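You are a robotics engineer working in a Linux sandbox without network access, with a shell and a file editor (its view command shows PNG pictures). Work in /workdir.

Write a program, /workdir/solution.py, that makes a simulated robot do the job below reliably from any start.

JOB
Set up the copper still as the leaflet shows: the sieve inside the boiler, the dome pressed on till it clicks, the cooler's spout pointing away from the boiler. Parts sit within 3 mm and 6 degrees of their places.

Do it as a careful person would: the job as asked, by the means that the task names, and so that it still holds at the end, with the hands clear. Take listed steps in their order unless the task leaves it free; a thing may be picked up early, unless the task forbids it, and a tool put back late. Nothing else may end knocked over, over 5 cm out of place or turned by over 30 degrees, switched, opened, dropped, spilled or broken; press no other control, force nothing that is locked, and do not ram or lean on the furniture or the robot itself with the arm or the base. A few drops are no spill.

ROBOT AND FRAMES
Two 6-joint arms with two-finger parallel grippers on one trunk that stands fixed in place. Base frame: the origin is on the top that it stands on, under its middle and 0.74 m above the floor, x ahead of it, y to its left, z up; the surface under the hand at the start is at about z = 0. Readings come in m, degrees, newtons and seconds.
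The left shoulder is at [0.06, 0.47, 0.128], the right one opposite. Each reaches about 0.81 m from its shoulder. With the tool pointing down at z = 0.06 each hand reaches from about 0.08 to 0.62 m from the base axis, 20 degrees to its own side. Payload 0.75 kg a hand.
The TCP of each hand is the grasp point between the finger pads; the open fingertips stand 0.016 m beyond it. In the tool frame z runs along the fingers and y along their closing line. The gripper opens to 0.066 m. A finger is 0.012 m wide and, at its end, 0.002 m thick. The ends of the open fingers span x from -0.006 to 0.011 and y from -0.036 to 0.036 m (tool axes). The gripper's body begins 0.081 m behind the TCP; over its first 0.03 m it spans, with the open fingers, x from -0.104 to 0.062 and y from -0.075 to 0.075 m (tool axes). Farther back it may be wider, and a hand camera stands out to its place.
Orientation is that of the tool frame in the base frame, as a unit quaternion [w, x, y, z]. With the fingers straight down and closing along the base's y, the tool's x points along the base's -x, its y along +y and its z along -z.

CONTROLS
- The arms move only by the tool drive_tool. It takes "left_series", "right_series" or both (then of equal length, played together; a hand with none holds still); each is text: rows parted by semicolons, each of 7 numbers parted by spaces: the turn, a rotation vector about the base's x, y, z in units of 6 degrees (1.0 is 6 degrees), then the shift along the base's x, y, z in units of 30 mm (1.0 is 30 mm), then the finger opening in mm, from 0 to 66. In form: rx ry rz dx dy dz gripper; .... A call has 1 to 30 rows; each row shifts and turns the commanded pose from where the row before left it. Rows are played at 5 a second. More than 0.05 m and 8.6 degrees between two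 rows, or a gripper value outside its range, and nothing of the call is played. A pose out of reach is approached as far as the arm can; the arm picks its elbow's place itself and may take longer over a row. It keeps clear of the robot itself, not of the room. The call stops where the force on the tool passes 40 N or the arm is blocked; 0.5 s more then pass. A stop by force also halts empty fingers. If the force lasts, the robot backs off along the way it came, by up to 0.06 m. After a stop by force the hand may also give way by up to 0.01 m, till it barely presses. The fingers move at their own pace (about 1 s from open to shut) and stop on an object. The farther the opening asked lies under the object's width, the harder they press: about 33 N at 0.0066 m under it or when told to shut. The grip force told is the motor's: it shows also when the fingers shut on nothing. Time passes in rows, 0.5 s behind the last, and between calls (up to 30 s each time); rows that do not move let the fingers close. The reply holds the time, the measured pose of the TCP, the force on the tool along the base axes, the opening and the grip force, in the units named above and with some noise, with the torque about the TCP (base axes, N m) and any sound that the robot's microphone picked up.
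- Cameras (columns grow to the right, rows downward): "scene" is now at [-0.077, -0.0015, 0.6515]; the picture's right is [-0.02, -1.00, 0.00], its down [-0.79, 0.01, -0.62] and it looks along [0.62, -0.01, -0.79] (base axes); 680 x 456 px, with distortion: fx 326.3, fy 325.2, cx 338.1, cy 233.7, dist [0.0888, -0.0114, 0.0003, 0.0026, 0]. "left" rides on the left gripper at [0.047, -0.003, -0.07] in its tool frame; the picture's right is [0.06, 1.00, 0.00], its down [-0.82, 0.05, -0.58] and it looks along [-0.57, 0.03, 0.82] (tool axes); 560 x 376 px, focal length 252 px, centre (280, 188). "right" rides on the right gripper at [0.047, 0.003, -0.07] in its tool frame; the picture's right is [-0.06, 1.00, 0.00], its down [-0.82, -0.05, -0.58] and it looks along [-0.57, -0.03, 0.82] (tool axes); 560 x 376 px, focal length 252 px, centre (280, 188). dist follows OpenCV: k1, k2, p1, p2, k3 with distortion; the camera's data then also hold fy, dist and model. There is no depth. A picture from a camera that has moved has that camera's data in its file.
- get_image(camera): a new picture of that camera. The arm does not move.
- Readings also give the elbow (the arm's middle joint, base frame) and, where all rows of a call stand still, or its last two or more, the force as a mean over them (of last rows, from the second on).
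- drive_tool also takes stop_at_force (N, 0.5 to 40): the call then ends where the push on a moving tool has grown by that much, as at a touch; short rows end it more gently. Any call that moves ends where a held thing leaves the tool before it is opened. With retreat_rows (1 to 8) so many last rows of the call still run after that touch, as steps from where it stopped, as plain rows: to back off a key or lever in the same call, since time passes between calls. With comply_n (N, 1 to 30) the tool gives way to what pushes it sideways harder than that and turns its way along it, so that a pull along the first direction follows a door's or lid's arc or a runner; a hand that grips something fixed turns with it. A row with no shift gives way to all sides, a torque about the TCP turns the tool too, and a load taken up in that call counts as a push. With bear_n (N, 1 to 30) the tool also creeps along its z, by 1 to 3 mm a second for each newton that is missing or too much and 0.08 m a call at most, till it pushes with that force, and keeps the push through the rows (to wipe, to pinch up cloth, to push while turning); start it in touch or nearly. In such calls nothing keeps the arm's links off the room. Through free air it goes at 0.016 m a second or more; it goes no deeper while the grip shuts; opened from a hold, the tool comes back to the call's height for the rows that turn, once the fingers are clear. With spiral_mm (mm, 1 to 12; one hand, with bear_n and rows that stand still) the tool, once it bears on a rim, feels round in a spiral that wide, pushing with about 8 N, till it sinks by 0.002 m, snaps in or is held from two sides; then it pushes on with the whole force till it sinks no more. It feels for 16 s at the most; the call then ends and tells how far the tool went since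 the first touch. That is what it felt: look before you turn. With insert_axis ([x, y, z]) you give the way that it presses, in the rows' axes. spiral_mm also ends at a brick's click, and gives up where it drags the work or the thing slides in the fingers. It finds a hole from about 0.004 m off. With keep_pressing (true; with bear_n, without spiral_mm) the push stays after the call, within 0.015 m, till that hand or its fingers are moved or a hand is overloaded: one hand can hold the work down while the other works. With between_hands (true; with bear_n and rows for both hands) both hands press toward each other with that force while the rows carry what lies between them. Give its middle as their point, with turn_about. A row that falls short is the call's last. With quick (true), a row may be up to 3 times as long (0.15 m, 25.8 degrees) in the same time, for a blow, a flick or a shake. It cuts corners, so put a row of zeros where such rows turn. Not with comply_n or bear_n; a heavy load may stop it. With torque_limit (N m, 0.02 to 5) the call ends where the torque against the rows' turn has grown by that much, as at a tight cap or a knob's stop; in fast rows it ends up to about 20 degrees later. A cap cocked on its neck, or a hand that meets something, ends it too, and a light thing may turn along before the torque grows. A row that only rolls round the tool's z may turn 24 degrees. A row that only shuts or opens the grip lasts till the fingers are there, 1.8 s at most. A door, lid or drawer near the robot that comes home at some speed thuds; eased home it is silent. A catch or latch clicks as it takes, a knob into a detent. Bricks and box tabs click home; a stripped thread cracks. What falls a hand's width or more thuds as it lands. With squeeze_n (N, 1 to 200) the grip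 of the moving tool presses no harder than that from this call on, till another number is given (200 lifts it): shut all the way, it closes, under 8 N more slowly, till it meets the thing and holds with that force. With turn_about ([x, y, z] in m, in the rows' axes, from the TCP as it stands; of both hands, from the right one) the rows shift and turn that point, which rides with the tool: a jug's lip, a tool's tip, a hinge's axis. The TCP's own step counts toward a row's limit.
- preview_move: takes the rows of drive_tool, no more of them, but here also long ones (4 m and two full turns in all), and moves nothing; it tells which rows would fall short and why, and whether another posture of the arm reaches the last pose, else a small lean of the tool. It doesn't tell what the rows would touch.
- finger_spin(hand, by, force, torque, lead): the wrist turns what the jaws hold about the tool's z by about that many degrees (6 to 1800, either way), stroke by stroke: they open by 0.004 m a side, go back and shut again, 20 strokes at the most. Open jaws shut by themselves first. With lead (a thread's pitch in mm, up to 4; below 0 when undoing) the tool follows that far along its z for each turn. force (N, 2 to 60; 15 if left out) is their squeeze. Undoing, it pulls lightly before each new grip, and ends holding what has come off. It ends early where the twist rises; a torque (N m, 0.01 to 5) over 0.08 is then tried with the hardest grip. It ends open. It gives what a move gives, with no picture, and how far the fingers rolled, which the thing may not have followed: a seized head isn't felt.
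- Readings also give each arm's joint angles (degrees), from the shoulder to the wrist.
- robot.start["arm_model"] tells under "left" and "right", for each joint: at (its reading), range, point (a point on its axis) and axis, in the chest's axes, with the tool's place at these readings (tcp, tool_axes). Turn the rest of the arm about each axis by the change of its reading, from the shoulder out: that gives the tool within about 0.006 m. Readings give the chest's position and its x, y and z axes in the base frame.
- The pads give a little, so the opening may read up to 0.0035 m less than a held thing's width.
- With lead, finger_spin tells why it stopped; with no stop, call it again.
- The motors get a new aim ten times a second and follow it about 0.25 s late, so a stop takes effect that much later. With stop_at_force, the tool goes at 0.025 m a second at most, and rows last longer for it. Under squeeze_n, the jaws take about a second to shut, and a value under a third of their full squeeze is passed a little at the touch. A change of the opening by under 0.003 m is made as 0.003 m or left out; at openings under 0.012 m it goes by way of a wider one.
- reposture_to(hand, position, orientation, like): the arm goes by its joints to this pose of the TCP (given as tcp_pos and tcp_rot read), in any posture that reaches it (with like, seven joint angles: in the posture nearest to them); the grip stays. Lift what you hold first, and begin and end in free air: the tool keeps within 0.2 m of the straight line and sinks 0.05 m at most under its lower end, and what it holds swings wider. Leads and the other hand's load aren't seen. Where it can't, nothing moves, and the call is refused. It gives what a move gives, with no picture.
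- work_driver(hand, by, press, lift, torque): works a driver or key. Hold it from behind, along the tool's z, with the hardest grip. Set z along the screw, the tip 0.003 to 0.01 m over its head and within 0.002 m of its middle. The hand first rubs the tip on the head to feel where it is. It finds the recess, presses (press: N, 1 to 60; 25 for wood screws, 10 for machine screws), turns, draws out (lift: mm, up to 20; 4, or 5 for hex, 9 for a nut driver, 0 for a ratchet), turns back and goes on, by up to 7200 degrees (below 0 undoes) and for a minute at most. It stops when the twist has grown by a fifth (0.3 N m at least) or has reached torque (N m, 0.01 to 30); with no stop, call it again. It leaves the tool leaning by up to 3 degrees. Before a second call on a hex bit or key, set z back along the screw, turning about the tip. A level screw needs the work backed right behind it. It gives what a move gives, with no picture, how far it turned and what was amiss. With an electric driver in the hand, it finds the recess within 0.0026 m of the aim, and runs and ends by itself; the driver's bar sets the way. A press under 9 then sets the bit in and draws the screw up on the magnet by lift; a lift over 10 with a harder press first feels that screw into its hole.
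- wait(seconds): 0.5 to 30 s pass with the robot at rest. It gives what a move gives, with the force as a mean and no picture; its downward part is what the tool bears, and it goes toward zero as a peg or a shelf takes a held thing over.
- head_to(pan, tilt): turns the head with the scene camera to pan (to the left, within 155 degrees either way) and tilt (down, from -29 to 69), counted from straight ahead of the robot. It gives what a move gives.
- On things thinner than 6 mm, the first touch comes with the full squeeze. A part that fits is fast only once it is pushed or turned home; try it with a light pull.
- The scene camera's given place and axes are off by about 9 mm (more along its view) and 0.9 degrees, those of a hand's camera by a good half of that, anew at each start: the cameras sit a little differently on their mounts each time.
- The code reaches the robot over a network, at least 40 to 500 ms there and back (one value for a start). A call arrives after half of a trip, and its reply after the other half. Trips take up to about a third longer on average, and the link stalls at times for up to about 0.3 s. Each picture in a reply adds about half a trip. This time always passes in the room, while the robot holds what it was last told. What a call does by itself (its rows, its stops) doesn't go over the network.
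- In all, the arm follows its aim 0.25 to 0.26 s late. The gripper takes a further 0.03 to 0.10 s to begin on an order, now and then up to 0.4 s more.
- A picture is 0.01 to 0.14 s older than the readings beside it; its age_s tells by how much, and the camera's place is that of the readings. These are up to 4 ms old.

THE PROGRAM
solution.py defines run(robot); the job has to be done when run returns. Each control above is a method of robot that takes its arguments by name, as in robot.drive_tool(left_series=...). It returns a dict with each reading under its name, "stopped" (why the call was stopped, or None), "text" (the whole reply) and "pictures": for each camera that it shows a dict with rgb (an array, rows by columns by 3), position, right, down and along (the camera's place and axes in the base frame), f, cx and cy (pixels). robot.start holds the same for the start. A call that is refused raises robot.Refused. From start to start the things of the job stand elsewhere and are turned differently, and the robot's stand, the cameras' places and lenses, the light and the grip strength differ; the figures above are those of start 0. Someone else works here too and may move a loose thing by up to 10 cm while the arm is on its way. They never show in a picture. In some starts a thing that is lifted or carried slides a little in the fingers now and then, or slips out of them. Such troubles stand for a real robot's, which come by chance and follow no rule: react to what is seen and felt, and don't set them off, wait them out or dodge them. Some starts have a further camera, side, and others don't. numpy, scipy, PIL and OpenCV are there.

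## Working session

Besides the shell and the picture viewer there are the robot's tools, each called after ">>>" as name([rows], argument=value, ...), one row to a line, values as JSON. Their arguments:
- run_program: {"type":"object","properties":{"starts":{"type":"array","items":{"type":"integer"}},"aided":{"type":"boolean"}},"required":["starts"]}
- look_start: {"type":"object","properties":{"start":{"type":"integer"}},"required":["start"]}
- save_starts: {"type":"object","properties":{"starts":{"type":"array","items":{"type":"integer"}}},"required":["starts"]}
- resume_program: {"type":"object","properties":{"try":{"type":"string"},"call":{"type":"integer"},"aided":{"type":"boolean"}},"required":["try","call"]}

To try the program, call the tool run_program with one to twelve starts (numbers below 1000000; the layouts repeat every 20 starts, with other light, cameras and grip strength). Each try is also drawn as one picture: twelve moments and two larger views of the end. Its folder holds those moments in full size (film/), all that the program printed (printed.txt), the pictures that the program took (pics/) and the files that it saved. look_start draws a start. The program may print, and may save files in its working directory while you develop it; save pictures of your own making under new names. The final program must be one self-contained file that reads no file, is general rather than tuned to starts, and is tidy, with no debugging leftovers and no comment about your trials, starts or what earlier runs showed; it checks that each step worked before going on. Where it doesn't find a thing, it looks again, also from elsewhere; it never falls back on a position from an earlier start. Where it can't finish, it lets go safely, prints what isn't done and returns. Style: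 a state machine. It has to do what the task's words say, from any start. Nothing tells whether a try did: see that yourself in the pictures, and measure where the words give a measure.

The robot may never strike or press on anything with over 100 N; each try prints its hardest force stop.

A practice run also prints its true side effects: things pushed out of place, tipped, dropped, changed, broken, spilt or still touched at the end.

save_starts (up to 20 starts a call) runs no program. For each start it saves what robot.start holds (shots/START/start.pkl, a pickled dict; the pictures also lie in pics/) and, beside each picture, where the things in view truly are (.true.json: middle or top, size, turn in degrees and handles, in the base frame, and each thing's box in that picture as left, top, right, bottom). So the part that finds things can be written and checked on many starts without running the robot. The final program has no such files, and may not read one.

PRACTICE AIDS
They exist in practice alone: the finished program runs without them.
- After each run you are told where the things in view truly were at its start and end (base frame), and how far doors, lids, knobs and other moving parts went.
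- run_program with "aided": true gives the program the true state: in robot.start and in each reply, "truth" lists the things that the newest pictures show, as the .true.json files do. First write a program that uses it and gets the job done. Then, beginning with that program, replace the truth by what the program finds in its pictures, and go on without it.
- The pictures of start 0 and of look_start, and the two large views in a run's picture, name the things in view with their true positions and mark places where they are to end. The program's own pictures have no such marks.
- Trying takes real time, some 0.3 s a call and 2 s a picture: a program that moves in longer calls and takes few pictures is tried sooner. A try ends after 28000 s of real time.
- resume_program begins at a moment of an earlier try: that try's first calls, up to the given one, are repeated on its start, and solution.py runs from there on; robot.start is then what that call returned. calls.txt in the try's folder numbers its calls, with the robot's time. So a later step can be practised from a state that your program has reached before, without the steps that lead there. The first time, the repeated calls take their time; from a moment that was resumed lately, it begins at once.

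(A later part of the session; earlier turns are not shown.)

```bash
cd /workdir && cat src/d_vision.py src/e_arms.py
```

```text
# ---------------------------------------------------------------- pictures

TABLE_TONE = np.array([5.05, 0.14, 0.25])   # a light wooden top, as tone() gives it
DIRECTIONS = 12
TILE = 48           # pixels within which a thing looks much the same
SHORTEST = 12       # samples of an outline that are worth fitting
GOOD_FIT, SURE_FIT = 0.5, 0.68      # shares of an outline that lie on edges
EDGE_DOUBT = 0.5    # pixels
SWELL, SWELL_DOUBT = -0.2, 0.25     # pixels by which blur shifts a thing's border outward


def tone(rgb):
    """Log brightness, log red over green and log green over blue."""
    logs = np.log(rgb + np.float32(6))
    return np.stack([np.log(rgb.mean(axis=-1) + 6), logs[..., 0] - logs[..., 1], logs[..., 1] - logs[..., 2]], -1)


def ramp(value, low, high):
    return np.clip((value - low) / (high - low), 0, 1)


def likeness(material, inner, outer):
    """How much a step between two tones (taken relative to the table's) looks like a material's border."""
    light, red, yellow = np.moveaxis(inner, -1, 0)
    lighter, redder, yellower = np.moveaxis(inner - outer, -1, 0)
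    if material in (IRON, ROBOT):
        return ramp(-light, 0.35, 0.7) * ramp(-lighter, 0.05, 0.3) * ramp(-red, -0.45, -0.25)
    if material == COPPER:
        return ramp(red, 0.14, 0.3) * ramp(redder, 0.01, 0.08) * ramp(red - 0.5 * yellow, 0, 0.1)
    if material == WOOD:
        return ramp(red, 0.04, 0.12) * ramp(-red, -0.45, -0.33) * ramp(redder + yellower, 0.04, 0.14)
    if material == BRASS:
        return ramp(yellow - red, 0.08, 0.22) * ramp(yellower - redder, 0.02, 0.12) * ramp(light, -1.6, -1.2)
    if material == WHITE:
        return ramp(-red - yellow, 0, 0.1) * ramp(light, -0.2, 0.05) * ramp(lighter, 0.05, 0.2)
    return (ramp(-red, -0.16, -0.08) * ramp(-yellow, -0.25, -0.15) * ramp(light, -1.4, -1) * ramp(-light, -0.1, 0.05)
            * np.maximum(ramp(-redder - yellower, 0.01, 0.06), 0.7 * ramp(np.abs(lighter), 0.05, 0.15)))


class Picture:
    def __init__(self, data):
        self.rgb = cv2.GaussianBlur(np.asarray(data["rgb"], np.float32), (0, 0), 0.6)
        self.size = np.array(self.rgb.shape[1::-1])
        self.focal = np.array([data["f"], data.get("fy", data["f"])])
        self.centre = np.array([data["cx"], data["cy"]]) - 0.5
        self.distortion = np.asarray(data.get("dist", np.zeros(5)), float)
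        axes = Rotation.from_matrix(np.c_[data["right"], data["down"], data["along"]]).as_matrix()
        self.told = pose(data["position"], axes)
        tones = tone(self.rgb[::5, ::5].reshape(-1, 3))
        self.table = TABLE_TONE
        for width in ((0.7, 0.14, 0.2), (0.5, 0.06, 0.08)):
            alike = (np.abs(tones - self.table) < width).all(axis=1)
            if alike.sum() > 50:
                self.table = np.median(tones[alike], axis=0)
        self.borders, self.maps = None, {}

    def project(self, camera, points):
        local = (points - camera[:3, 3]) @ camera[:3, :3]
        flat = local[..., :2] / np.maximum(local[..., 2:], 1e-4)
        if self.distortion.any():
            k1, k2, p1, p2, k3 = self.distortion
            x, y = np.moveaxis(np.clip(flat, -2, 2), -1, 0)
            r2 = np.minimum(x * x + y * y, 3)
            flat = flat * (1 + r2 * (k1 + r2 * (k2 + r2 * k3)))[..., None] + np.stack(
                [2 * p1 * x * y + p2 * (r2 + 2 * x * x), p1 * (r2 + 2 * y * y) + 2 * p2 * x * y], -1)
        return flat * self.focal + self.centre

    def rays(self, camera, pixels):
        flat = ((np.asarray(pixels, float) - self.centre) / self.focal).reshape(-1, 1, 2)
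        flat = cv2.undistortPoints(flat, np.eye(3), self.distortion)[:, 0]
        return unit(np.c_[flat, np.ones(len(flat))]) @ camera[:3, :3].T

    def holds(self, pixels, margin=3):
        return ((pixels > margin) & (pixels < self.size - 1 - margin)).all(axis=-1)

    def sample(self, pixels):
        return cv2.remap(self.rgb, pixels.astype(np.float32), None, cv2.INTER_CUBIC,
                         borderMode=cv2.BORDER_REPLICATE).clip(0, 255)

    def find_borders(self):
        smooth = cv2.GaussianBlur(self.rgb, (0, 0), 0.8)
        mixed = smooth + 1.5 * (smooth - smooth.mean(axis=2, keepdims=True))
        dx, dy = cv2.Sobel(mixed, -1, 1, 0), cv2.Sobel(mixed, -1, 0, 1)
        rows, columns = np.nonzero(cv2.Canny(dx.astype(np.int16), dy.astype(np.int16), 16, 30, L2gradient=True))
        dx, dy = dx[rows, columns], dy[rows, columns]
        angle = np.arctan2(2 * dot(dx, dy), dot(dx, dx) - dot(dy, dy)) / 2
        pixels, step = np.c_[columns, rows], 1.7 * np.c_[np.cos(angle), np.sin(angle)]
        spots = np.clip(np.round([pixels - step, pixels + step]).astype(int), 0, self.size - 1)
        behind, ahead = tone(self.rgb[spots[..., 1], spots[..., 0]]) - self.table
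        return np.r_[pixels, pixels], np.r_[angle, angle + np.pi], np.r_[behind, ahead], np.r_[ahead, behind]

    def distances(self, material):
        """For each outward direction, every pixel's distance to such a border of the material."""
        if material not in self.maps:
            self.borders = self.borders or self.find_borders()
            pixels, angles, inner, outer = self.borders
            alike = likeness(material, inner, outer) > 0.35
            pixels, angles, maps = pixels[alike], angles[alike], []
            for k in range(DIRECTIONS):
                facing = np.abs(wrap(angles - 2 * np.pi * k / DIRECTIONS)) < 2 * np.pi / DIRECTIONS
                blank = np.ones(self.rgb.shape[:2], np.uint8)
                blank[pixels[facing, 1], pixels[facing, 0]] = 0
                maps.append(np.minimum(cv2.distanceTransform(blank, cv2.DIST_L2, 3), 300))
            self.maps[material] = np.array(maps)
        return self.maps[material]

    def closeness(self, outline, pixels, blur):
        """How well the outline lies on borders, for each set of pixels that it might be drawn at."""
        spots = np.clip((pixels + 0.5).astype(int), 0, self.size - 1)
        direction = np.round(np.arctan2(*outline.normal.T[::-1]) / (2 * np.pi) * DIRECTIONS).astype(int) % DIRECTIONS
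        distance = np.zeros(pixels.shape[:2], np.float32)
        for material in np.unique(outline.material):
            own = outline.material == material
            distance[:, own] = self.distances(material)[direction[own], spots[:, own, 1], spots[:, own, 0]]
        return np.where(self.holds(pixels, 0), 1 / (1 + (distance / blur) ** 2), 0.15).mean(axis=1)

    def steps(self, outline, reach, count=4):
        """The likeliest edges across each sample of an outline: their offsets in pixels and their weights."""
        offsets = np.arange(-reach - 2, reach + 2.1, 0.5)
        line = outline.pixel[:, None] + offsets[:, None] * outline.normal[:, None]
        side = (outline.normal[:, ::-1] * [1, -1])[:, None]
        colours = (self.sample(line - side) + self.sample(line) + self.sample(line + side)) / 3
        change = colours[:, 2:] - colours[:, :-2]
        grey = change.mean(axis=2)
        strength = np.sqrt(grey ** 2 + 1.5 * ((change - grey[..., None]) ** 2).sum(axis=2))
        before, peak, after = strength[:, 2:-4], strength[:, 3:-3], strength[:, 4:-2]
        tones = tone(colours) - self.table
        alike = np.zeros(peak.shape)
        for material in np.unique(outline.material):
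            own = outline.material == material
            alike[own] = likeness(material, tones[own, 1:-7], tones[own, 7:-1])
        alike[~outline.border] = 0.4
        weight = ((peak > before) & (peak >= after)) * ramp(peak, 1.5, 4) * peak / (peak + 6) * (0.04 + 0.96 * alike)
        place = offsets[4:-4] + 0.25 * (after - before) / np.maximum(2 * peak - before - after, 1e-6)
        best = np.argsort(-weight, axis=1)[:, :count]
        weight = np.take_along_axis(weight, best, 1)
        return np.where(weight > 0, np.take_along_axis(place, best, 1), 0), weight


class Outline:
    """Visible samples of things' edges, as columns of equal length."""

    def __init__(self, **columns):
        self.__dict__.update(columns)

    def __len__(self):
        return len(self.point)

    def __getitem__(self, chosen):
        return Outline(**{name: column[chosen] for name, column in vars(self).items()})

    def thinned(self, count):
        return self[np.unique(np.linspace(0, len(self) - 1, min(count, len(self))).astype(int))]


def cast(eye, rays, bodies):
    """Distance and material of what each ray meets first among the bodies, each a shape with its frame."""
    depth, material = np.full(len(rays), np.inf), np.full(len(rays), TABLE)
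    for shape, frame in bodies:
        found, kind = shape.hit((eye - frame[:3, 3]) @ frame[:3, :3], rays @ frame[:3, :3])
        material, depth = np.where(found < depth, kind, material), np.minimum(found, depth)
    return depth, material


def in_line(eye, body, others):
    """Those of the other bodies that may show in front of a body or behind it."""
    offsets = np.array([carry(frame, shape.middle) - eye for shape, frame in [body, *others]])
    sines = np.array([shape.radius for shape, _ in [body, *others]]) / np.linalg.norm(offsets, axis=1)
    widths = np.where(sines < 1, np.arcsin(np.minimum(sines, 1)), np.pi)
    apart = np.arccos(np.clip(unit(offsets[1:]) @ unit(offsets[0]), -1, 1))
    return list(itertools.compress(others, apart < widths[0] + widths[1:]))


def trace(picture, camera, body, others=(), spacing=2.0):
    """The outline that a body should show among the others."""
    (shape, frame), eye = body, camera[:3, 3]
    number, point, tangent, outward, crease = shape.outline(carry(inverse(frame), eye))
    line = Outline(number=number, point=carry(frame, point), tangent=tangent @ frame[:3, :3].T,
                   outward=outward @ frame[:3, :3].T, border=~crease, material=shape.materials[number])
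    line.pixel = picture.project(camera, line.point)
    ahead = (line.point - eye) @ camera[:3, 2]
    line = line[picture.holds(line.pixel) & (ahead > np.maximum(0.03, 0.5 * np.linalg.norm(line.point - eye, axis=1)))]
    line.flow = (picture.project(camera, line.point[:, None] + 1e-5 * np.eye(3)) - line.pixel[:, None]).swapaxes(1, 2) / 1e-5
    normal = unit(dot(line.flow, line.tangent[:, None]))[:, ::-1] * [1, -1]
    line.normal = normal * np.where(dot(normal, dot(line.flow, line.outward[:, None])) < 0, -1, 1)[:, None]
    line.pull = np.einsum("ni,nij->nj", line.normal, line.flow)
    cell = np.c_[line.pixel // spacing, np.round(line.normal)].astype(int) @ [1, 1 << 12, 1 << 24, 1 << 27]
    order = np.lexsort((line.number * 7919 % 101, cell))
    order = order[np.arange(len(order)) - np.searchsorted(cell[order], cell[order]) < 3]
    line, cell, bodies = line[order], cell[order], [body, *in_line(eye, body, others)]
    distance = np.linalg.norm(line.point - eye, axis=1)
    rays = (line.point - eye) / distance[:, None]
    shown = np.flatnonzero(cast(eye, rays, bodies)[0] > distance - 0.5 * MM)
    shown = shown[np.unique(cell[shown], return_index=True)[1]]
    line = line[shown]
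    depth, beside = cast(eye, unit(rays[shown] + unit(line.pull) * 2 / picture.focal[0]), bodies)
    line.border &= beside != line.material
    dark = np.isin(line.material, (IRON, ROBOT)) & np.isin(beside, (IRON, ROBOT))
    return line[~dark & (depth > distance[shown] - 0.01)]


class Fit(NamedTuple):
    frame: np.ndarray
    information: np.ndarray     # about a step of the frame
    quality: float              # the share of the outline that lies on edges
    length: int                 # outline samples in view


def seek(picture, line, origin, doubt):
    """The step of a body, within a covariance, that lays its outline best on the picture's borders."""
    values, vectors = np.linalg.eigh(doubt)
    root = vectors * np.sqrt(np.abs(values))
    flow = np.concatenate([line.flow, np.cross((line.point - origin)[:, None], line.flow)], axis=2) @ root
    _, sizes, ways = np.linalg.svd(flow.reshape(-1, 6) / np.sqrt(len(line)), full_matrices=False)
    if sizes[0] < 1.2:
        return np.zeros(6)
    flow, chance = (flow.reshape(-1, 6) @ ways.T).astype(np.float32), np.random.default_rng(0)
    guesses = chance.normal(size=(int(np.clip(100 * np.prod(np.maximum(sizes / 2, 1)), 200, 2500)), 6))
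    guesses[0] = 0
    for blur in np.geomspace(max(2, sizes[0] / 4), 1.3, 3 + int(np.log2(sizes[0]))):
        pixels = line.pixel.astype(np.float32) + (guesses.astype(np.float32) @ flow.T).reshape(len(guesses), -1, 2)
        score = picture.closeness(line, pixels, blur) - 0.003 * dot(guesses, guesses)
        best = guesses[np.argsort(-score)[:15]]
        guesses = np.r_[best, np.repeat(best, 20, axis=0) + chance.normal(size=(300, 6)) * np.minimum(0.5, 0.6 * blur / sizes)]
    return root @ ((best[0] * (sizes > 0.5)) @ ways)


def fit(picture, camera, body, others, doubt):
    """Lays a body's outline on the picture's edges; doubt is the covariance of its frame as the camera sees it."""
    shape, start = body
    frame, prior = start, np.diag(np.full(7, 1 / SWELL_DOUBT ** 2))
    prior[:6, :6] = np.linalg.inv(doubt)
    line = trace(picture, camera, body, others)
    if line.border.sum() >= SHORTEST:
        frame = nudged(start, seek(picture, line[line.border].thinned(120), start[:3, 3], doubt))
    for reach in (5, 3, 3, 3):
        if frame is not start:
            line = trace(picture, camera, (shape, frame), others)
        if len(line) < SHORTEST:
            return Fit(start, np.zeros((6, 6)), 0.0, len(line))
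        places, weights = picture.steps(line, reach)
        slopes = np.c_[line.pull, np.cross(line.point - frame[:3, 3], line.pull), line.border]
        so_far, step = np.r_[between(start, frame), -SWELL], np.r_[np.zeros(6), SWELL]
        for width in np.geomspace(0.6 * reach, 1, 6):
            share = weights / (1 + ((places - (slopes @ step)[:, None]) / width) ** 2) ** 2
            place, weight = np.take_along_axis(places, share.argmax(axis=1)[:, None], 1)[:, 0], share.max(axis=1)
            weighted = slopes.T * weight / EDGE_DOUBT ** 2
            step = np.linalg.solve(weighted @ slopes + prior, weighted @ place - prior @ so_far)
        frame = nudged(frame, step[:6])
        if np.abs(slopes[:, :6] @ step[:6]).max() < 0.7:
            break
    full = weighted @ slopes
    information = full[:6, :6] - np.outer(full[:6, 6], full[:6, 6]) / (full[6, 6] + prior[6, 6])
    telling = 0.3 + line.border * np.where(line.material == STEEL, 0.3, 1)     # steel mirrors the table
    return Fit(frame, information, float(np.average(ramp(weight, 0.04, 0.25), weights=telling)), len(line))


def fit_views(views, shape, frame, doubt):
    """One fit to several views, each a picture with its camera and the other bodies in it."""
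    fits = {}
    for k, (picture, camera, others) in 2 * list(enumerate(views)):
        known = np.linalg.inv(doubt) + sum(found.information for other, found in fits.items() if other != k and found.quality > GOOD_FIT)
        fits[k] = fit(picture, camera, (shape, frame), others, np.linalg.inv(known) + doubts(0.6, 0.5))
        frame = fits[k].frame if fits[k].quality > GOOD_FIT else frame
    lengths = [found.length + 1 for found in fits.values()]
    return Fit(frame, known, np.average([found.quality for found in fits.values()], weights=lengths), sum(lengths))


def search(view, shape, stances, doubt, place=(0.3, 0, 0), reach=0.7):
    """The best fits of a shape within reach of a place, near one of the stances (its frames at x = y = 0)."""
    picture, camera, others = view
    eye, height = camera[:3, 3], np.mean([carry(stance, shape.middle)[2] for stance in stances])
    distances, seeds = np.min([picture.distances(material) for material in set(shape.materials)], axis=0), []
    for corner in itertools.product(*(range(0, size, TILE) for size in picture.size)):
        slope = -picture.rays(camera, np.add(corner, TILE / 2))[0, 2]
        if slope < 0.2 or eye[2] < height + 0.05:
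            continue
        radius = shape.radius * picture.focal[0] * slope / (eye[2] - height)
        stride = int(np.clip(radius / 8, 2, 8))
        pixels = np.mgrid[:TILE:stride, :TILE:stride].reshape(2, -1).T + corner
        pixels = pixels[picture.holds(pixels)]
        pixels = pixels[(distances[:, pixels[:, 1], pixels[:, 0]] < 1.2 * radius).mean(axis=0) > 0.55]
        if not len(pixels):
            continue
        rays = picture.rays(camera, pixels)
        spots = eye + rays * ((height - eye[2]) / rays[:, 2:])
        rays = rays[(spots[:, 0] > 0.03) & (np.linalg.norm((spots - place)[:, :2], axis=1) < reach)]
        for stance in stances if len(rays) else ():
            middle = carry(stance, shape.middle)
            spots = eye + rays * ((middle[2] - eye[2]) / rays[:, 2:])
            centre = spots.mean(axis=0)
            line = trace(picture, camera, (shape, shifted(stance, centre - middle)), spacing=max(2, radius / 7))
            line = line[line.border].thinned(60)
            if len(line) >= SHORTEST:
                score = picture.closeness(line, line.pixel + np.einsum("nij,mj->mni", line.flow, spots - centre), stride)
                seeds.append((score.max(), spots[score.argmax()], shifted(stance, spots[score.argmax()] - middle)))
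    tried, fits = [], []
    for score, spot, frame in sorted(seeds, key=lambda seed: -seed[0]):
        if len(tried) < 16 and score > 0.3 and sum(norm(spot - other) < shape.radius for other in tried) < 3 + len(stances) // 20:
            tried.append(spot)
            fits.append(fit(picture, camera, (shape, frame), others, doubt + doubts(np.array([1, 1, 0]) * shape.radius / 0.012, 0)))
    return sorted(fits, key=lambda found: -found.quality)


# ---------------------------------------------------------------- the robot's build

SHOULDERS = {"left": pose((0.06, 0.47, 0.128)), "right": pose((0.06, -0.47, 0.128))}
JOINT_SIGNS = {"left": np.array([-1, 1, 1, -1, 1, -1]), "right": np.ones(6)}
JOINT_AXES = (2, 1, 1, 0, 1, 0)
UPPER_ARM, FOREARM, HAND = np.array([0.05955, 0, 0.3]), 0.3, 0.19974
FLANGE = pose((HAND, 0, 0), rot_y(np.pi / 2))
LINKS = (pose(), pose(), pose(UPPER_ARM, rot_y(-np.pi / 2)), pose((FOREARM, 0, 0)), pose(), pose())
LOWEST_ANGLES = np.array([-110, -75, 26, -150, 9, -173]) * DEG
HIGHEST_ANGLES = np.array([110, 68, 165, 150, 124, 173]) * DEG
PARKED = np.array([0, -25, 95, 0, 100, 0]) * DEG
DOWN = np.diag([-1.0, 1.0, -1.0])
WIDE_OPEN, NEARLY_SHUT = 0.066, 0.012

MAST = Shape(Tube(ROBOT, [(0, 0, 0), (0, 0, 70)], 48), Tube(ROBOT, [(0, 0, 70), (-150, 0, 600)], 35),
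             Tube(ROBOT, [(-160, 0, 650), (-100, 0, 680)], 25))
PLINTH = Shape(Lathe(ROBOT, [(0, -128), (112, -128), (112, -112), (80, -110), (75, -55), (60, -45), (60, 20), (0, 20)]))
LINK_SHAPES = {
    1: Shape(Tube(ROBOT, [(0, 0, 40), (0, 0, 290)], 34, False), Tube(ROBOT, [(10, 0, 300), (60, 0, 300)], 54, False)),
    2: Shape(Tube(ROBOT, [(0, 0, 0), (50, 0, 0)], 54, False), Tube(ROBOT, [(80, 0, 0), (295, 0, 0)], 35, False)),
    6: Shape(Tube(ROBOT, [(0, 0, -195), (0, 0, -120)], 35, False), Tube(ROBOT, [(0, -56, -96), (0, 56, -96)], 26, False),
             Tube(ROBOT, [(-30, 0, -120), (-78, 0, -100)], 30, False), Tube(ROBOT, [(20, 0, -100), (46, 0, -90)], 19, False)),
}


@functools.lru_cache(64)
def fingers(gap):
    """Both fingers in the tool frame, at an opening in mm."""
    blade = np.array([(8.4, 0, 16), (-1.5, 0, 16), (8.4, 1.55, 16), (-1.5, 1.55, 16),
                      (20.5, 6.2, -45), (-23.8, 6.2, -45), (20.5, 29, -45), (-23.8, 29, -45)]) + [0, gap / 2, 0]
    knuckle = np.array([(0, 24, -52), (0, 20, -72)]) + [0, gap / 2, 0]
    return Shape(*[solid for side in ([1, 1, 1], [1, -1, 1])
                   for solid in (Block(ROBOT, blade * side), Tube(ROBOT, knuckle * side, 26, False))])


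def chain(angles):
    """The frames of the six links and of the tool, seen from the shoulder, for one posture or many."""
    frames, frame = [], np.eye(4)
    for link, axis, angle in zip(LINKS, JOINT_AXES, np.moveaxis(np.asarray(angles), -1, 0)):
        i, j = (axis + 1) % 3, (axis + 2) % 3
        turn = np.tile(np.eye(4), angle.shape + (1, 1))
        turn[..., i, i] = turn[..., j, j] = np.cos(angle)
        turn[..., j, i], turn[..., i, j] = np.sin(angle), -np.sin(angle)
        frame = frame @ link @ turn
        frames.append(frame)
    return np.stack(frames + [frame @ FLANGE], axis=-3)


def jacobian(frames, point):
    """How each joint shifts a point of the tool and turns the tool."""
    axes = frames[np.arange(6), :3, JOINT_AXES]
    return np.c_[np.cross(axes, point - frames[:6, :3, 3]), axes].T


def solve_arm(tools):
    """The postures for tool frames seen from the shoulder; not-a-number where there is none."""
    x, y, z = np.moveaxis(tools[..., :3, 3] - HAND * tools[..., :3, 2], -1, 0)
    out, upper = np.hypot(x, y), norm(UPPER_ARM)
    span = np.hypot(out, z)
    with np.errstate(invalid="ignore"):
        raised = np.arctan2(out, z) - np.arccos((upper ** 2 + span ** 2 - FOREARM ** 2) / (2 * upper * span))
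        lowered = np.arctan2(out, z) + np.arccos((FOREARM ** 2 + span ** 2 - upper ** 2) / (2 * FOREARM * span))
    shoulder = raised - np.arctan2(UPPER_ARM[0], UPPER_ARM[2])
    angles = np.stack([np.arctan2(y, x), shoulder, lowered - shoulder, 0 * x, 0 * x, 0 * x], axis=-1)
    wrist = np.swapaxes(chain(angles)[..., 2, :3, :3], -1, -2) @ tools[..., :3, :3] @ FLANGE[:3, :3].T
    angles[..., 3] = np.arctan2(wrist[..., 1, 0], -wrist[..., 2, 0])
    angles[..., 4] = np.arccos(np.clip(wrist[..., 0, 0], -1, 1))
    angles[..., 5] = np.arctan2(wrist[..., 0, 1], wrist[..., 0, 2])
    allowed = ((angles > LOWEST_ANGLES) & (angles < HIGHEST_ANGLES)).all(axis=-1) & (out > 0.07)
    return np.where(allowed[..., None], angles, np.nan)


def strain(angles):
    """A cost that grows as a posture nears its limits or twists the forearm."""
    room = np.minimum(angles - LOWEST_ANGLES, HIGHEST_ANGLES - angles) / (np.array([10, 10, 28, 20, 14, 22]) * DEG)
    cost = 6 * (np.maximum(1 - room, 0) ** 2).sum(axis=-1) + 0.5 * angles[..., 3] ** 2 + 0.03 * angles[..., 5] ** 2
    return np.where(room.min(axis=-1) > 0.25, cost, np.inf)
```

```bash
cd /workdir && cat src/f_belief.py src/g_plan.py
```

```text
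# ---------------------------------------------------------------- what is believed

JOINT_DOUBT = np.diag((np.array([0.8, 0.5, 0.6, 2.2, 1.8, 3.0]) * DEG) ** 2)
SHOULDER_DOUBT = doubts((5, 2, 1.5), 0.25)
FLEX_DOUBT = doubts(0.3, 0.06)      # what is left of an arm's error; it fades as the posture changes
MOUNT_DOUBT = doubts(5, 0.4)
HEAD_DOUBT = doubts((7, 7, 12), 0.7)
SHAPE_DOUBT = doubts(0.1, 0.1)      # what one fit can't tell, however long its outline


class Belief:
    """A tree of frames (arms, cameras and things) with one covariance over all their errors."""

    def __init__(self):
        self.parent, self.local, self.slot, self.first_doubt = {}, {}, {}, {}
        self.covariance = np.zeros((0, 0))
        self.offset = {hand: np.zeros(6) for hand in HANDS}
        self.reading = {hand: PARKED for hand in HANDS}
        self.opening = {hand: WIDE_OPEN for hand in HANDS}
        for hand in HANDS:
            self.put(hand + " shoulder", None, SHOULDERS[hand], SHOULDER_DOUBT)
            self.put(hand + " joints", hand + " shoulder", pose(), JOINT_DOUBT)
            self.put(hand, hand + " joints", pose(), FLEX_DOUBT)
            self.put(hand + " camera", hand, pose(), MOUNT_DOUBT)
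        self.put("head", None, pose(), doubts(0, 0))
        self.put("scene camera", "head", pose(), HEAD_DOUBT)

    def put(self, name, parent, local, doubt):
        """Sets a frame anew, as seen from its parent."""
        if name not in self.slot:
            self.slot[name] = slice(len(self.covariance), len(self.covariance) + 6)
            self.covariance = np.pad(self.covariance, (0, 6))
        slot = self.slot[name]
        self.parent[name], self.local[name], self.first_doubt[name] = parent, local, doubt
        self.covariance[slot], self.covariance[:, slot] = 0, 0
        self.loosen(name, doubt)

    def loosen(self, name, doubt):
        self.covariance[self.slot[name], self.slot[name]] += doubt

    def start_over(self):
        """Keeps the estimates, but is as unsure of them as at first."""
        for name in self.local:
            self.put(name, self.parent[name], self.local[name], self.first_doubt[name])

    def things(self):
        return [name for name in SHAPES if name in self.local]

    def held(self, hand):
        return next((name for name in self.things() if self.parent[name] == hand), None)

    def angles(self, hand):
        return self.reading[hand] + self.offset[hand]

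    def frame(self, name):
        if name is None:
            return pose()
        local = chain(self.angles(name.split()[0]))[6] if name.endswith("joints") else self.local[name]
        return self.frame(self.parent[name]) @ local

    def sway(self, name, point):
        """How the errors shift a point that is fixed to a frame, and turn the frame."""
        if name is None:
            return np.zeros((6, len(self.covariance)))
        result, above = self.sway(self.parent[name], point), self.frame(self.parent[name])
        if name.endswith("joints"):
            result[:, self.slot[name]] = jacobian(above @ chain(self.angles(name.split()[0])), point)
        else:
            result[:, self.slot[name]] = lever(point - carry(above, self.local[name][:3, 3])) @ np.kron(np.eye(2), above[:3, :3])
        return result

    def sway_between(self, name, other):
        origin = self.frame(name)[:3, 3]
        return self.sway(name, origin) - self.sway(other, origin)

    def attach(self, name, parent):
        """From now on the thing goes along with another parent."""
        change, above = np.eye(len(self.covariance)), self.frame(parent)
        change[self.slot[name]] = np.kron(np.eye(2), above[:3, :3].T) @ self.sway_between(name, parent)
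        self.covariance = change @ self.covariance @ change.T
        self.local[name], self.parent[name] = inverse(above) @ self.frame(name), parent

    def read_arm(self, hand, reading, opening):
        kept, slot = np.exp(-norm(reading - self.reading[hand]) / (60 * DEG)), self.slot[hand]
        self.local[hand] = nudged(pose(), kept * between(pose(), self.local[hand]))
        self.covariance[slot] *= kept
        self.covariance[:, slot] *= kept
        self.loosen(hand, (1 - kept ** 2) * FLEX_DOUBT)
        self.reading[hand], self.opening[hand] = reading, opening

    def correct(self, step):
        for name in self.local:
            if name.endswith("joints"):
                self.offset[name.split()[0]] = self.offset[name.split()[0]] + step[self.slot[name]]
            else:
                self.local[name] = nudged(self.local[name], step[self.slot[name]])

    def doubt_between(self, name, other):
        sway = self.sway_between(name, other)
        return sway @ self.covariance @ sway.T + SHAPE_DOUBT

    def learn(self, name, other, frame, information):
        """Takes in that a thing is best thought at this frame while the other stays where it is now."""
        before = self.doubt_between(name, other)
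        gain = np.linalg.solve(before, self.sway_between(name, other) @ self.covariance).T
        seen = inverse(self.frame(other)) @ frame
        step = between(self.frame(name), frame)
        left_over = SHAPE_DOUBT @ np.linalg.solve(before, step)
        for _ in range(3):
            self.correct(gain @ step)
            step = between(self.frame(name), self.frame(other) @ seen) - left_over
        self.covariance -= gain @ (before - np.linalg.inv(np.linalg.inv(before) + information)) @ gain.T
        self.covariance = (self.covariance + self.covariance.T) / 2

    def arm_bodies(self, hand, angles=None, opening=None):
        """The shapes of an arm with their frames, as it is or in one or many other postures."""
        frames = self.frame(hand + " shoulder") @ chain(self.angles(hand) if angles is None else angles)
        gap = round((self.opening[hand] if opening is None else opening) / MM, 1)
        shapes = [*LINK_SHAPES.items(), (6, fingers(gap))]
        return [(shape, frames[..., link, :, :]) for link, shape in shapes]

    def bodies(self, *but):
        """Everything solid that is known, but for the named things and arms."""
        found = [(SHAPES[name], self.frame(name)) for name in self.things() if name not in but] + [(MAST, pose())]
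        for hand in HANDS:
            if hand not in but:
                found += [(PLINTH, SHOULDERS[hand]), *self.arm_bodies(hand)]
        return found

    def in_sight(self, camera, *but):
        """The bodies that may hide something from a camera."""
        return self.bodies(camera, *but) + (self.arm_bodies(camera)[-1:] if camera in HANDS else [])

    def measure(self, picture, camera, name, slack=None):
        """Fits a thing, or a hand's own fingers, to a picture and learns from it if it fits well.
        Slack is how far the thing may have slipped on its parent, should that fit clearly better."""
        shape = self.arm_bodies(name)[-1][0] if name in HANDS else SHAPES[name]
        others = self.bodies(name) if name in HANDS else self.in_sight(camera, name)
        camera += " camera"
        attempt = functools.partial(fit, picture, self.frame(camera), (shape, self.frame(name)), others)
        found = attempt(self.doubt_between(name, camera))
        if slack is not None and found.length >= SHORTEST and found.quality < 0.9:
            self.loosen(name, slack)
            slipped = attempt(self.doubt_between(name, camera))
            if slipped.quality > max(found.quality, GOOD_FIT) + 0.1:
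                found = slipped
            else:
                self.loosen(name, -slack)
        if found.quality > GOOD_FIT:
            self.learn(name, camera, found.frame, found.information)
        return found

    def measure_all(self, picture, camera, names):
        """Fits several things, beginning with one that most of the others then agree with."""
        before, trials = copy.deepcopy(vars(self)), []
        lengths = {name: len(trace(picture, self.frame(camera + " camera"), (SHAPES[name], self.frame(name)))) for name in names}
        shown = sorted((name for name in names if lengths[name] >= SHORTEST), key=lambda name: -lengths[name] * (name != "leaflet"))
        for first in range(min(3, max(1, len(shown)))):
            vars(self).update(copy.deepcopy(before))
            fits = {name: self.measure(picture, camera, name) for name in shown[first:] + shown[:first]}
            trials.append((sum(ramp(found.quality, 0.4, 0.7) for found in fits.values()), fits, dict(vars(self))))
            if trials[-1][0] > 0.6 * sum(found.length >= SHORTEST for found in fits.values()):
                break
        _, fits, state = max(trials, key=lambda trial: trial[0])
        vars(self).update(state)
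        return {name: found.quality for name, found in fits.items() if found.length > max(20, 0.5 * lengths[name])}

    def solve(self, hand, tools):
        return solve_arm(inverse(self.frame(hand + " shoulder")) @ tools @ inverse(self.local[hand]))

    def tool(self, hand, angles):
        return self.frame(hand + " shoulder") @ chain(angles)[..., 6, :, :] @ self.local[hand]


# ---------------------------------------------------------------- planning

PINCH = np.array([3.0, 0.0, 10.0]) * MM    # where the pads hold a part, in the tool frame
EYE = np.array([47.0, 0.0, -70.0]) * MM     # about where a hand's camera sits
GAZE = np.array([-np.sin(15 * DEG), 0, np.cos(15 * DEG)])   # where a hand's camera sees past the fingers
LIFT = 0.035
ROOMY = 0.02        # the distance kept from everything on the way


class Setback(Exception):
    """A step did not work out."""


class Space:
    """Where one arm can go with what it holds."""

    def __init__(self, belief, hand, opening=None, without=(), extra=(), floor=0.0):
        self.belief, self.hand, self.opening, self.floor = belief, hand, opening, floor
        self.load = None if belief.held(hand) in without else belief.held(hand)
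        self.obstacles = belief.bodies(hand, self.load, *without) + list(extra)

    def clearance(self, postures):
        movers = self.belief.arm_bodies(self.hand, postures, self.opening)
        if self.load:
            movers.append((SHAPES[self.load], movers[-1][1] @ self.belief.local[self.load]))
        found = [gaps(movers, *body) for body in self.obstacles] + [gaps(movers[2:], PLINTH, SHOULDERS[self.hand])]
        return np.min(found + [shape.lowest(frames) - self.floor for shape, frames in movers[2:]], axis=0)

    def stations(self, start, goal):
        """Postures that a way might lead through."""
        found, chance = [start, goal, PARKED], np.random.default_rng(0)
        for share in (0, 1, 0.3, 0.7):
            posture = start + share * (goal - start)
            tool = self.belief.tool(self.hand, posture)
            shifts = [height * UP for height in (0.03, 0.07, 0.12, 0.2)] + [-back * tool[:3, 2] for back in (0.04, 0.1)]
            found += list(self.belief.solve(self.hand, np.array([shifted(tool, shift) for shift in shifts])))
            found += [posture + tuck * (PARKED - posture) * [0, 1, 1, 0, 0, 0] for tuck in (0.2, 0.5, 1)]
            found += list(found[-2] + chance.normal(size=(6, 6)) * 15 * DEG)
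        found = np.array(found)
        allowed = ((found > LOWEST_ANGLES) & (found < HIGHEST_ANGLES)).all(axis=1)
        allowed[allowed] = self.clearance(found[allowed]) > ROOMY / 2
        return np.r_[found[:2], found[2:][allowed[2:]]]

    def way(self, start, goal):
        """Postures from start to goal, with a free straight line in joint angles from each to the next."""
        stations = self.stations(start, goal)
        at_ends = self.clearance(stations[:2])
        costs = sweep(stations[:, None] - stations) + 0.08
        free = set()
        while True:
            total, before = dijkstra(costs, indices=1, return_predecessors=True)
            if np.isinf(total[0]):
                raise Setback(f"the {self.hand} arm has no free way")
            route = [0]
            while route[-1] != 1:
                route.append(before[route[-1]])
            for a, b in set(zip(route, route[1:])) - free:
                line = np.linspace(stations[a], stations[b], int(costs[a, b] / 0.012))
                near_ends = at_ends - 0.2 * np.abs(at_ends) - MM + 0.1 * sweep(line[:, None] - stations[:2])
                if (self.clearance(line) < np.minimum(ROOMY, near_ends.min(axis=1))).any():
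                    costs[a, b] = costs[b, a] = np.inf
                    break
                free.add((a, b))
            else:
                return stations[route[1:]]


def sweep(change):
    """About how far the hand travels for a change of posture."""
    return np.linalg.norm(change * [0.6, 0.6, 0.45, 0.25, 0.25, 0.12], axis=-1)


def grips(part, frame):
    """The tool frames that can take a part as it lies, in the part's frame, and a cost for each.
    A grip is raised a little where the fingertips would touch what the part lies on."""
    tilts = (-60, -45, -35, -25, -12, 0, 12, 25, 35, 45, 55, 65) if lean(frame) < 20 * DEG else range(-180, 180, 12)
    leans = np.array([pose(axes=rot_y(-tilt * DEG) @ DOWN) @ pose(-PINCH) for tilt in tilts])
    tools = frame @ (HOLDS[part].pinches[:, None] @ leans).reshape(-1, 4, 4)
    raised = np.maximum(0, SHAPES[part].lowest(frame) + 1.2 * MM - fingers(clear_opening(part) / MM).lowest(tools))
    tools[:, 2, 3] += raised
    tools = inverse(frame) @ tools[(tools[:, 2, 2] < -0.35) & (raised < 4.5 * MM)]
    off_middle = np.linalg.norm(tools[:, :2, :3] @ PINCH + tools[:, :2, 3], axis=1)
    blinded = 1 - ramp(SHAPES[part].distance(tools[:, :3, :3] @ EYE + tools[:, :3, 3]), 0.03, 0.055)
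    return tools, 3 * np.arccos(np.clip(-tools[:, 2, 2], -1, 1)) ** 2 + 2 * tools[:, 2, 1] ** 2 + 600 * off_middle ** 2 + 3 * blinded


def clear_opening(part):
    return min(WIDE_OPEN, (HOLDS[part].width + 24) * MM)


def backed(tools, back, up=0.0):
    """Tool frames drawn back along the fingers and raised."""
    result = tools.copy()
    result[..., :3, 3] += up * UP - back * tools[..., :3, 2]
    return result


class Move(NamedTuple):
    cost: float
    hand: str
    grip: np.ndarray    # the tool in the part's frame
    goal: np.ndarray    # the part's frame when it is put down
    seat: Seat


class Spot:
    """What it costs one hand to take a part from some frames, or to leave it there, with each of some grips."""

    def __init__(self, belief, hand, part, frames, depth, choice):
        self.belief, self.hand, self.part, self.frames, self.choice = belief, hand, part, frames, choice
        tools = frames[:, None] @ choice[0]
        self.postures = belief.solve(hand, np.array([tools, backed(tools, 0.012), backed(tools, 0.03), backed(tools, 0.05, 0.04),
                                                     backed(tools, 0, LIFT + depth * MM)]))
        self.costs = strain(self.postures).max(axis=0)
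        self.costs[~(np.ptp(self.postures, axis=0).max(axis=-1) < 45 * DEG)] = np.inf
        self.checked = np.isinf(self.costs)

    def check(self, rows, columns):
        """Adds what the closeness of other things costs, for those frames and grips."""
        new = ~self.checked[rows, columns]
        rows, columns = np.unique([rows[new], columns[new]], axis=1)
        if len(rows):
            postures, opening = self.postures[:, rows, columns], clear_opening(self.part)
            space = Space(self.belief, self.hand, opening, without=(self.part, OTHER[self.hand]))
            room = space.clearance(postures.reshape(-1, 6)).reshape(len(postures), -1)
            *_, palm, tips = self.belief.arm_bodies(self.hand, postures[:3], opening)
            back = np.linalg.inv(self.frames[rows])
            own = gaps([(shape, (back @ frames).reshape(-1, 4, 4)) for shape, frames in (palm, tips)], SHAPES[self.part], pose())
            tight = np.minimum(room.min(axis=0), own.reshape(3, -1).min(axis=0) - MM)
            crowding = np.maximum(1 - room / np.array([0.01, 0.012, 0.015, ROOMY, ROOMY])[:, None], 0) ** 2
            self.costs[rows, columns] += np.where(tight > 0.5 * MM, 3 * crowding.sum(axis=0), np.inf)
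            self.checked[rows, columns] = True


def takers(belief, part, frame, depth=0.0):
    return [Spot(belief, hand, part, frame[None], depth, grips(part, frame)) for hand in HANDS]


def holder(belief, part):
    """The spot of a part that is in a hand already."""
    spot = Spot(belief, belief.parent[part], part, belief.frame(part)[None], 0, (inverse(belief.local[part])[None], np.zeros(1)))
    spot.costs[:], spot.checked[:] = 0, True
    return spot


def best_move(source, frames, seat, limit=np.inf, extra=0.0):
    """The cheapest way for a hand to bring a part from a spot to one of the frames, if one costs less than the limit."""
    tools, grip_costs = source.choice
    if not (source.costs + grip_costs < limit).any():
        return None
    target = Spot(source.belief, source.hand, source.part, frames, seat.depth, source.choice)
    target.costs += extra
    while True:
        costs = source.costs + target.costs + grip_costs
        order = np.argsort(costs, axis=None)[:40]
        rows, columns = np.unravel_index(order[costs.flat[order] < limit], costs.shape)
        if not len(rows):
            return None
        if source.checked[0, columns[0]] and target.checked[rows[0], columns[0]]:
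            return Move(costs[rows[0], columns[0]], source.hand, tools[columns[0]], target.frames[rows[0]], seat)
        source.check(0 * rows, columns)
        target.check(rows, columns)


def cheapest(moves):
    return min(filter(None, moves), key=lambda move: move.cost, default=None)


def seat_frame(belief, seat):
    """Where a part belongs, going by where the things that carry it are now."""
    points = np.array([carry(belief.frame(thing), np.array(point) * MM) for thing, point, _ in seat.mates])
    along = points[-1] - points[0]
    axes = rot_z(np.arctan2(along[1], along[0]) if len(points) > 1 else heading(belief.frame(seat.mates[0][0])))
    return pose(points.mean(axis=0) - axes @ np.mean([own for _, _, own in seat.mates], axis=0) * MM, axes)


def free_places(belief, part):
    """Places on the table with room for a part, the handiest first."""
    spots = np.array([(x, y, 0) for x in np.arange(0.14, 0.5, 0.02) for y in np.arange(-0.4, 0.41, 0.02)])
    room = np.min([shape.distance(carry(inverse(frame), spots + 0.02 * UP)) for shape, frame in belief.bodies(part)], axis=0)
    room -= SHAPES[part].radius
    chosen = []
    for k in np.argsort(np.hypot(spots[:, 0] - 0.2, 2 * spots[:, 1]) - 6 * np.minimum(room, 0.06)):
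        if room[k] > 0.015 and len(chosen) < 8 and all(norm(spots[k] - other) > 0.07 for other in chosen):
            chosen.append(spots[k])
    return chosen


def stopovers(belief, part):
    """Seats and frames where a part can be set down upright to be taken anew."""
    holders = {"thermometer": IN_STAND, "pipe": IN_REST}
    if part not in holders:
        turns = around(8 if SEATS[part].spins == 1 else 1)
        return [(ON_TABLE, pose(place) @ turn) for place in free_places(belief, part) for turn in turns]
    return [(holders[part], seat_frame(belief, holders[part]))] if holders[part].mates[0][0] in belief.things() else []


def turn_over(sources):
    """A move that lays a fallen part down less overturned, or with its top toward an arm that can stand it up."""
    belief, part, moves = sources[0].belief, sources[0].part, []
    stances = fallen_stances(part)[::2]
    for place, source in itertools.product(free_places(belief, part)[:4], sources):
        toward = unit(min((SHOULDERS[hand][:2, 3] - place[:2] for hand in HANDS), key=norm))
        frames = np.array([shifted(stance, place - carry(stance, SHAPES[part].middle) * [1, 1, 0]) for stance in stances])
        extra = 30 * np.array([lean(stance) for stance in stances]) - 6 * stances[:, :2, 2] @ toward
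        moves.append(best_move(source, frames, LYING, extra=extra[:, None]))
    return cheapest(moves)


def plan_move(belief, part):
    """The next move of a part: into its seat, or to a stopover if two moves are much easier than one."""
    seat, frame = SEATS[part], belief.frame(part)
    sources = [holder(belief, part)] if belief.parent[part] in HANDS else takers(belief, part, frame)
    goals = seat_frame(belief, seat) @ around(seat.spins)
    best = cheapest(best_move(source, goals, seat) for source in sources)
    for halt, stop in stopovers(belief, part):
        limit = best.cost - 4 if best else np.inf
        first = limit > 1 and cheapest(best_move(source, stop @ around(seat.spins), halt, limit) for source in sources)
        second = first and cheapest(best_move(source, goals, seat, limit - first.cost) for source in takers(belief, part, stop, halt.depth))
        if second:
            best = first._replace(cost=first.cost + second.cost + 4)
    return best or (turn_over(sources) if lean(frame) > 20 * DEG else None)


def viewpoints(belief, hand, point, distances, tilts):
    """Postures from which a hand's camera looks at a point."""
    eye = belief.local[hand + " camera"][:3, 3]
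    tools = np.array([pose(point) @ spin @ pose(axes=rot_y(-tilt * DEG) @ DOWN) @ pose(-eye - GAZE * distance)
                      for spin in around(24) for tilt in tilts for distance in distances])
    postures = belief.solve(hand, tools)
    return postures[np.isfinite(strain(postures))]


def share_seen(camera, body, others):
    """How much of a body's outline is in a hand camera's picture and not hidden by the others."""
    (shape, frame), eye = body, camera[:3, 3]
    points = carry(frame, shape.outline(carry(inverse(frame), eye))[1][::7]) - eye
    x, y, z = (points @ camera[:3, :3]).T
    free = cast(eye, unit(points), in_line(eye, body, others))[0] > np.linalg.norm(points, axis=1) - 2 * MM
    return np.mean(free & (np.abs(x) < z) & (np.abs(y) < 0.7 * z))


def best_view(space, postures, costs, watched):
    """The posture that shows the watched bodies best for its cost, among those that keep well clear of everything."""
    if not len(postures):
        return None
    belief, hand = space.belief, space.hand
    costs = np.where(space.clearance(postures) > 1.5 * ROOMY, costs + 0.3 * strain(postures), np.inf)
    best, least = None, np.inf
    for k in np.argsort(costs)[:80]:
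        if costs[k] < least:
            camera = belief.tool(hand, postures[k]) @ belief.local[hand + " camera"]
            others = space.obstacles + belief.arm_bodies(hand, postures[k], NEARLY_SHUT)[-1:]
            seen = [share_seen(camera, body, [other for other in others if other[0] is not body[0]]) for body in watched]
            cost = costs[k] + 5 * (1 - np.mean(seen or [1]))
            if cost < least:
                best, least = postures[k], cost
    return best
```

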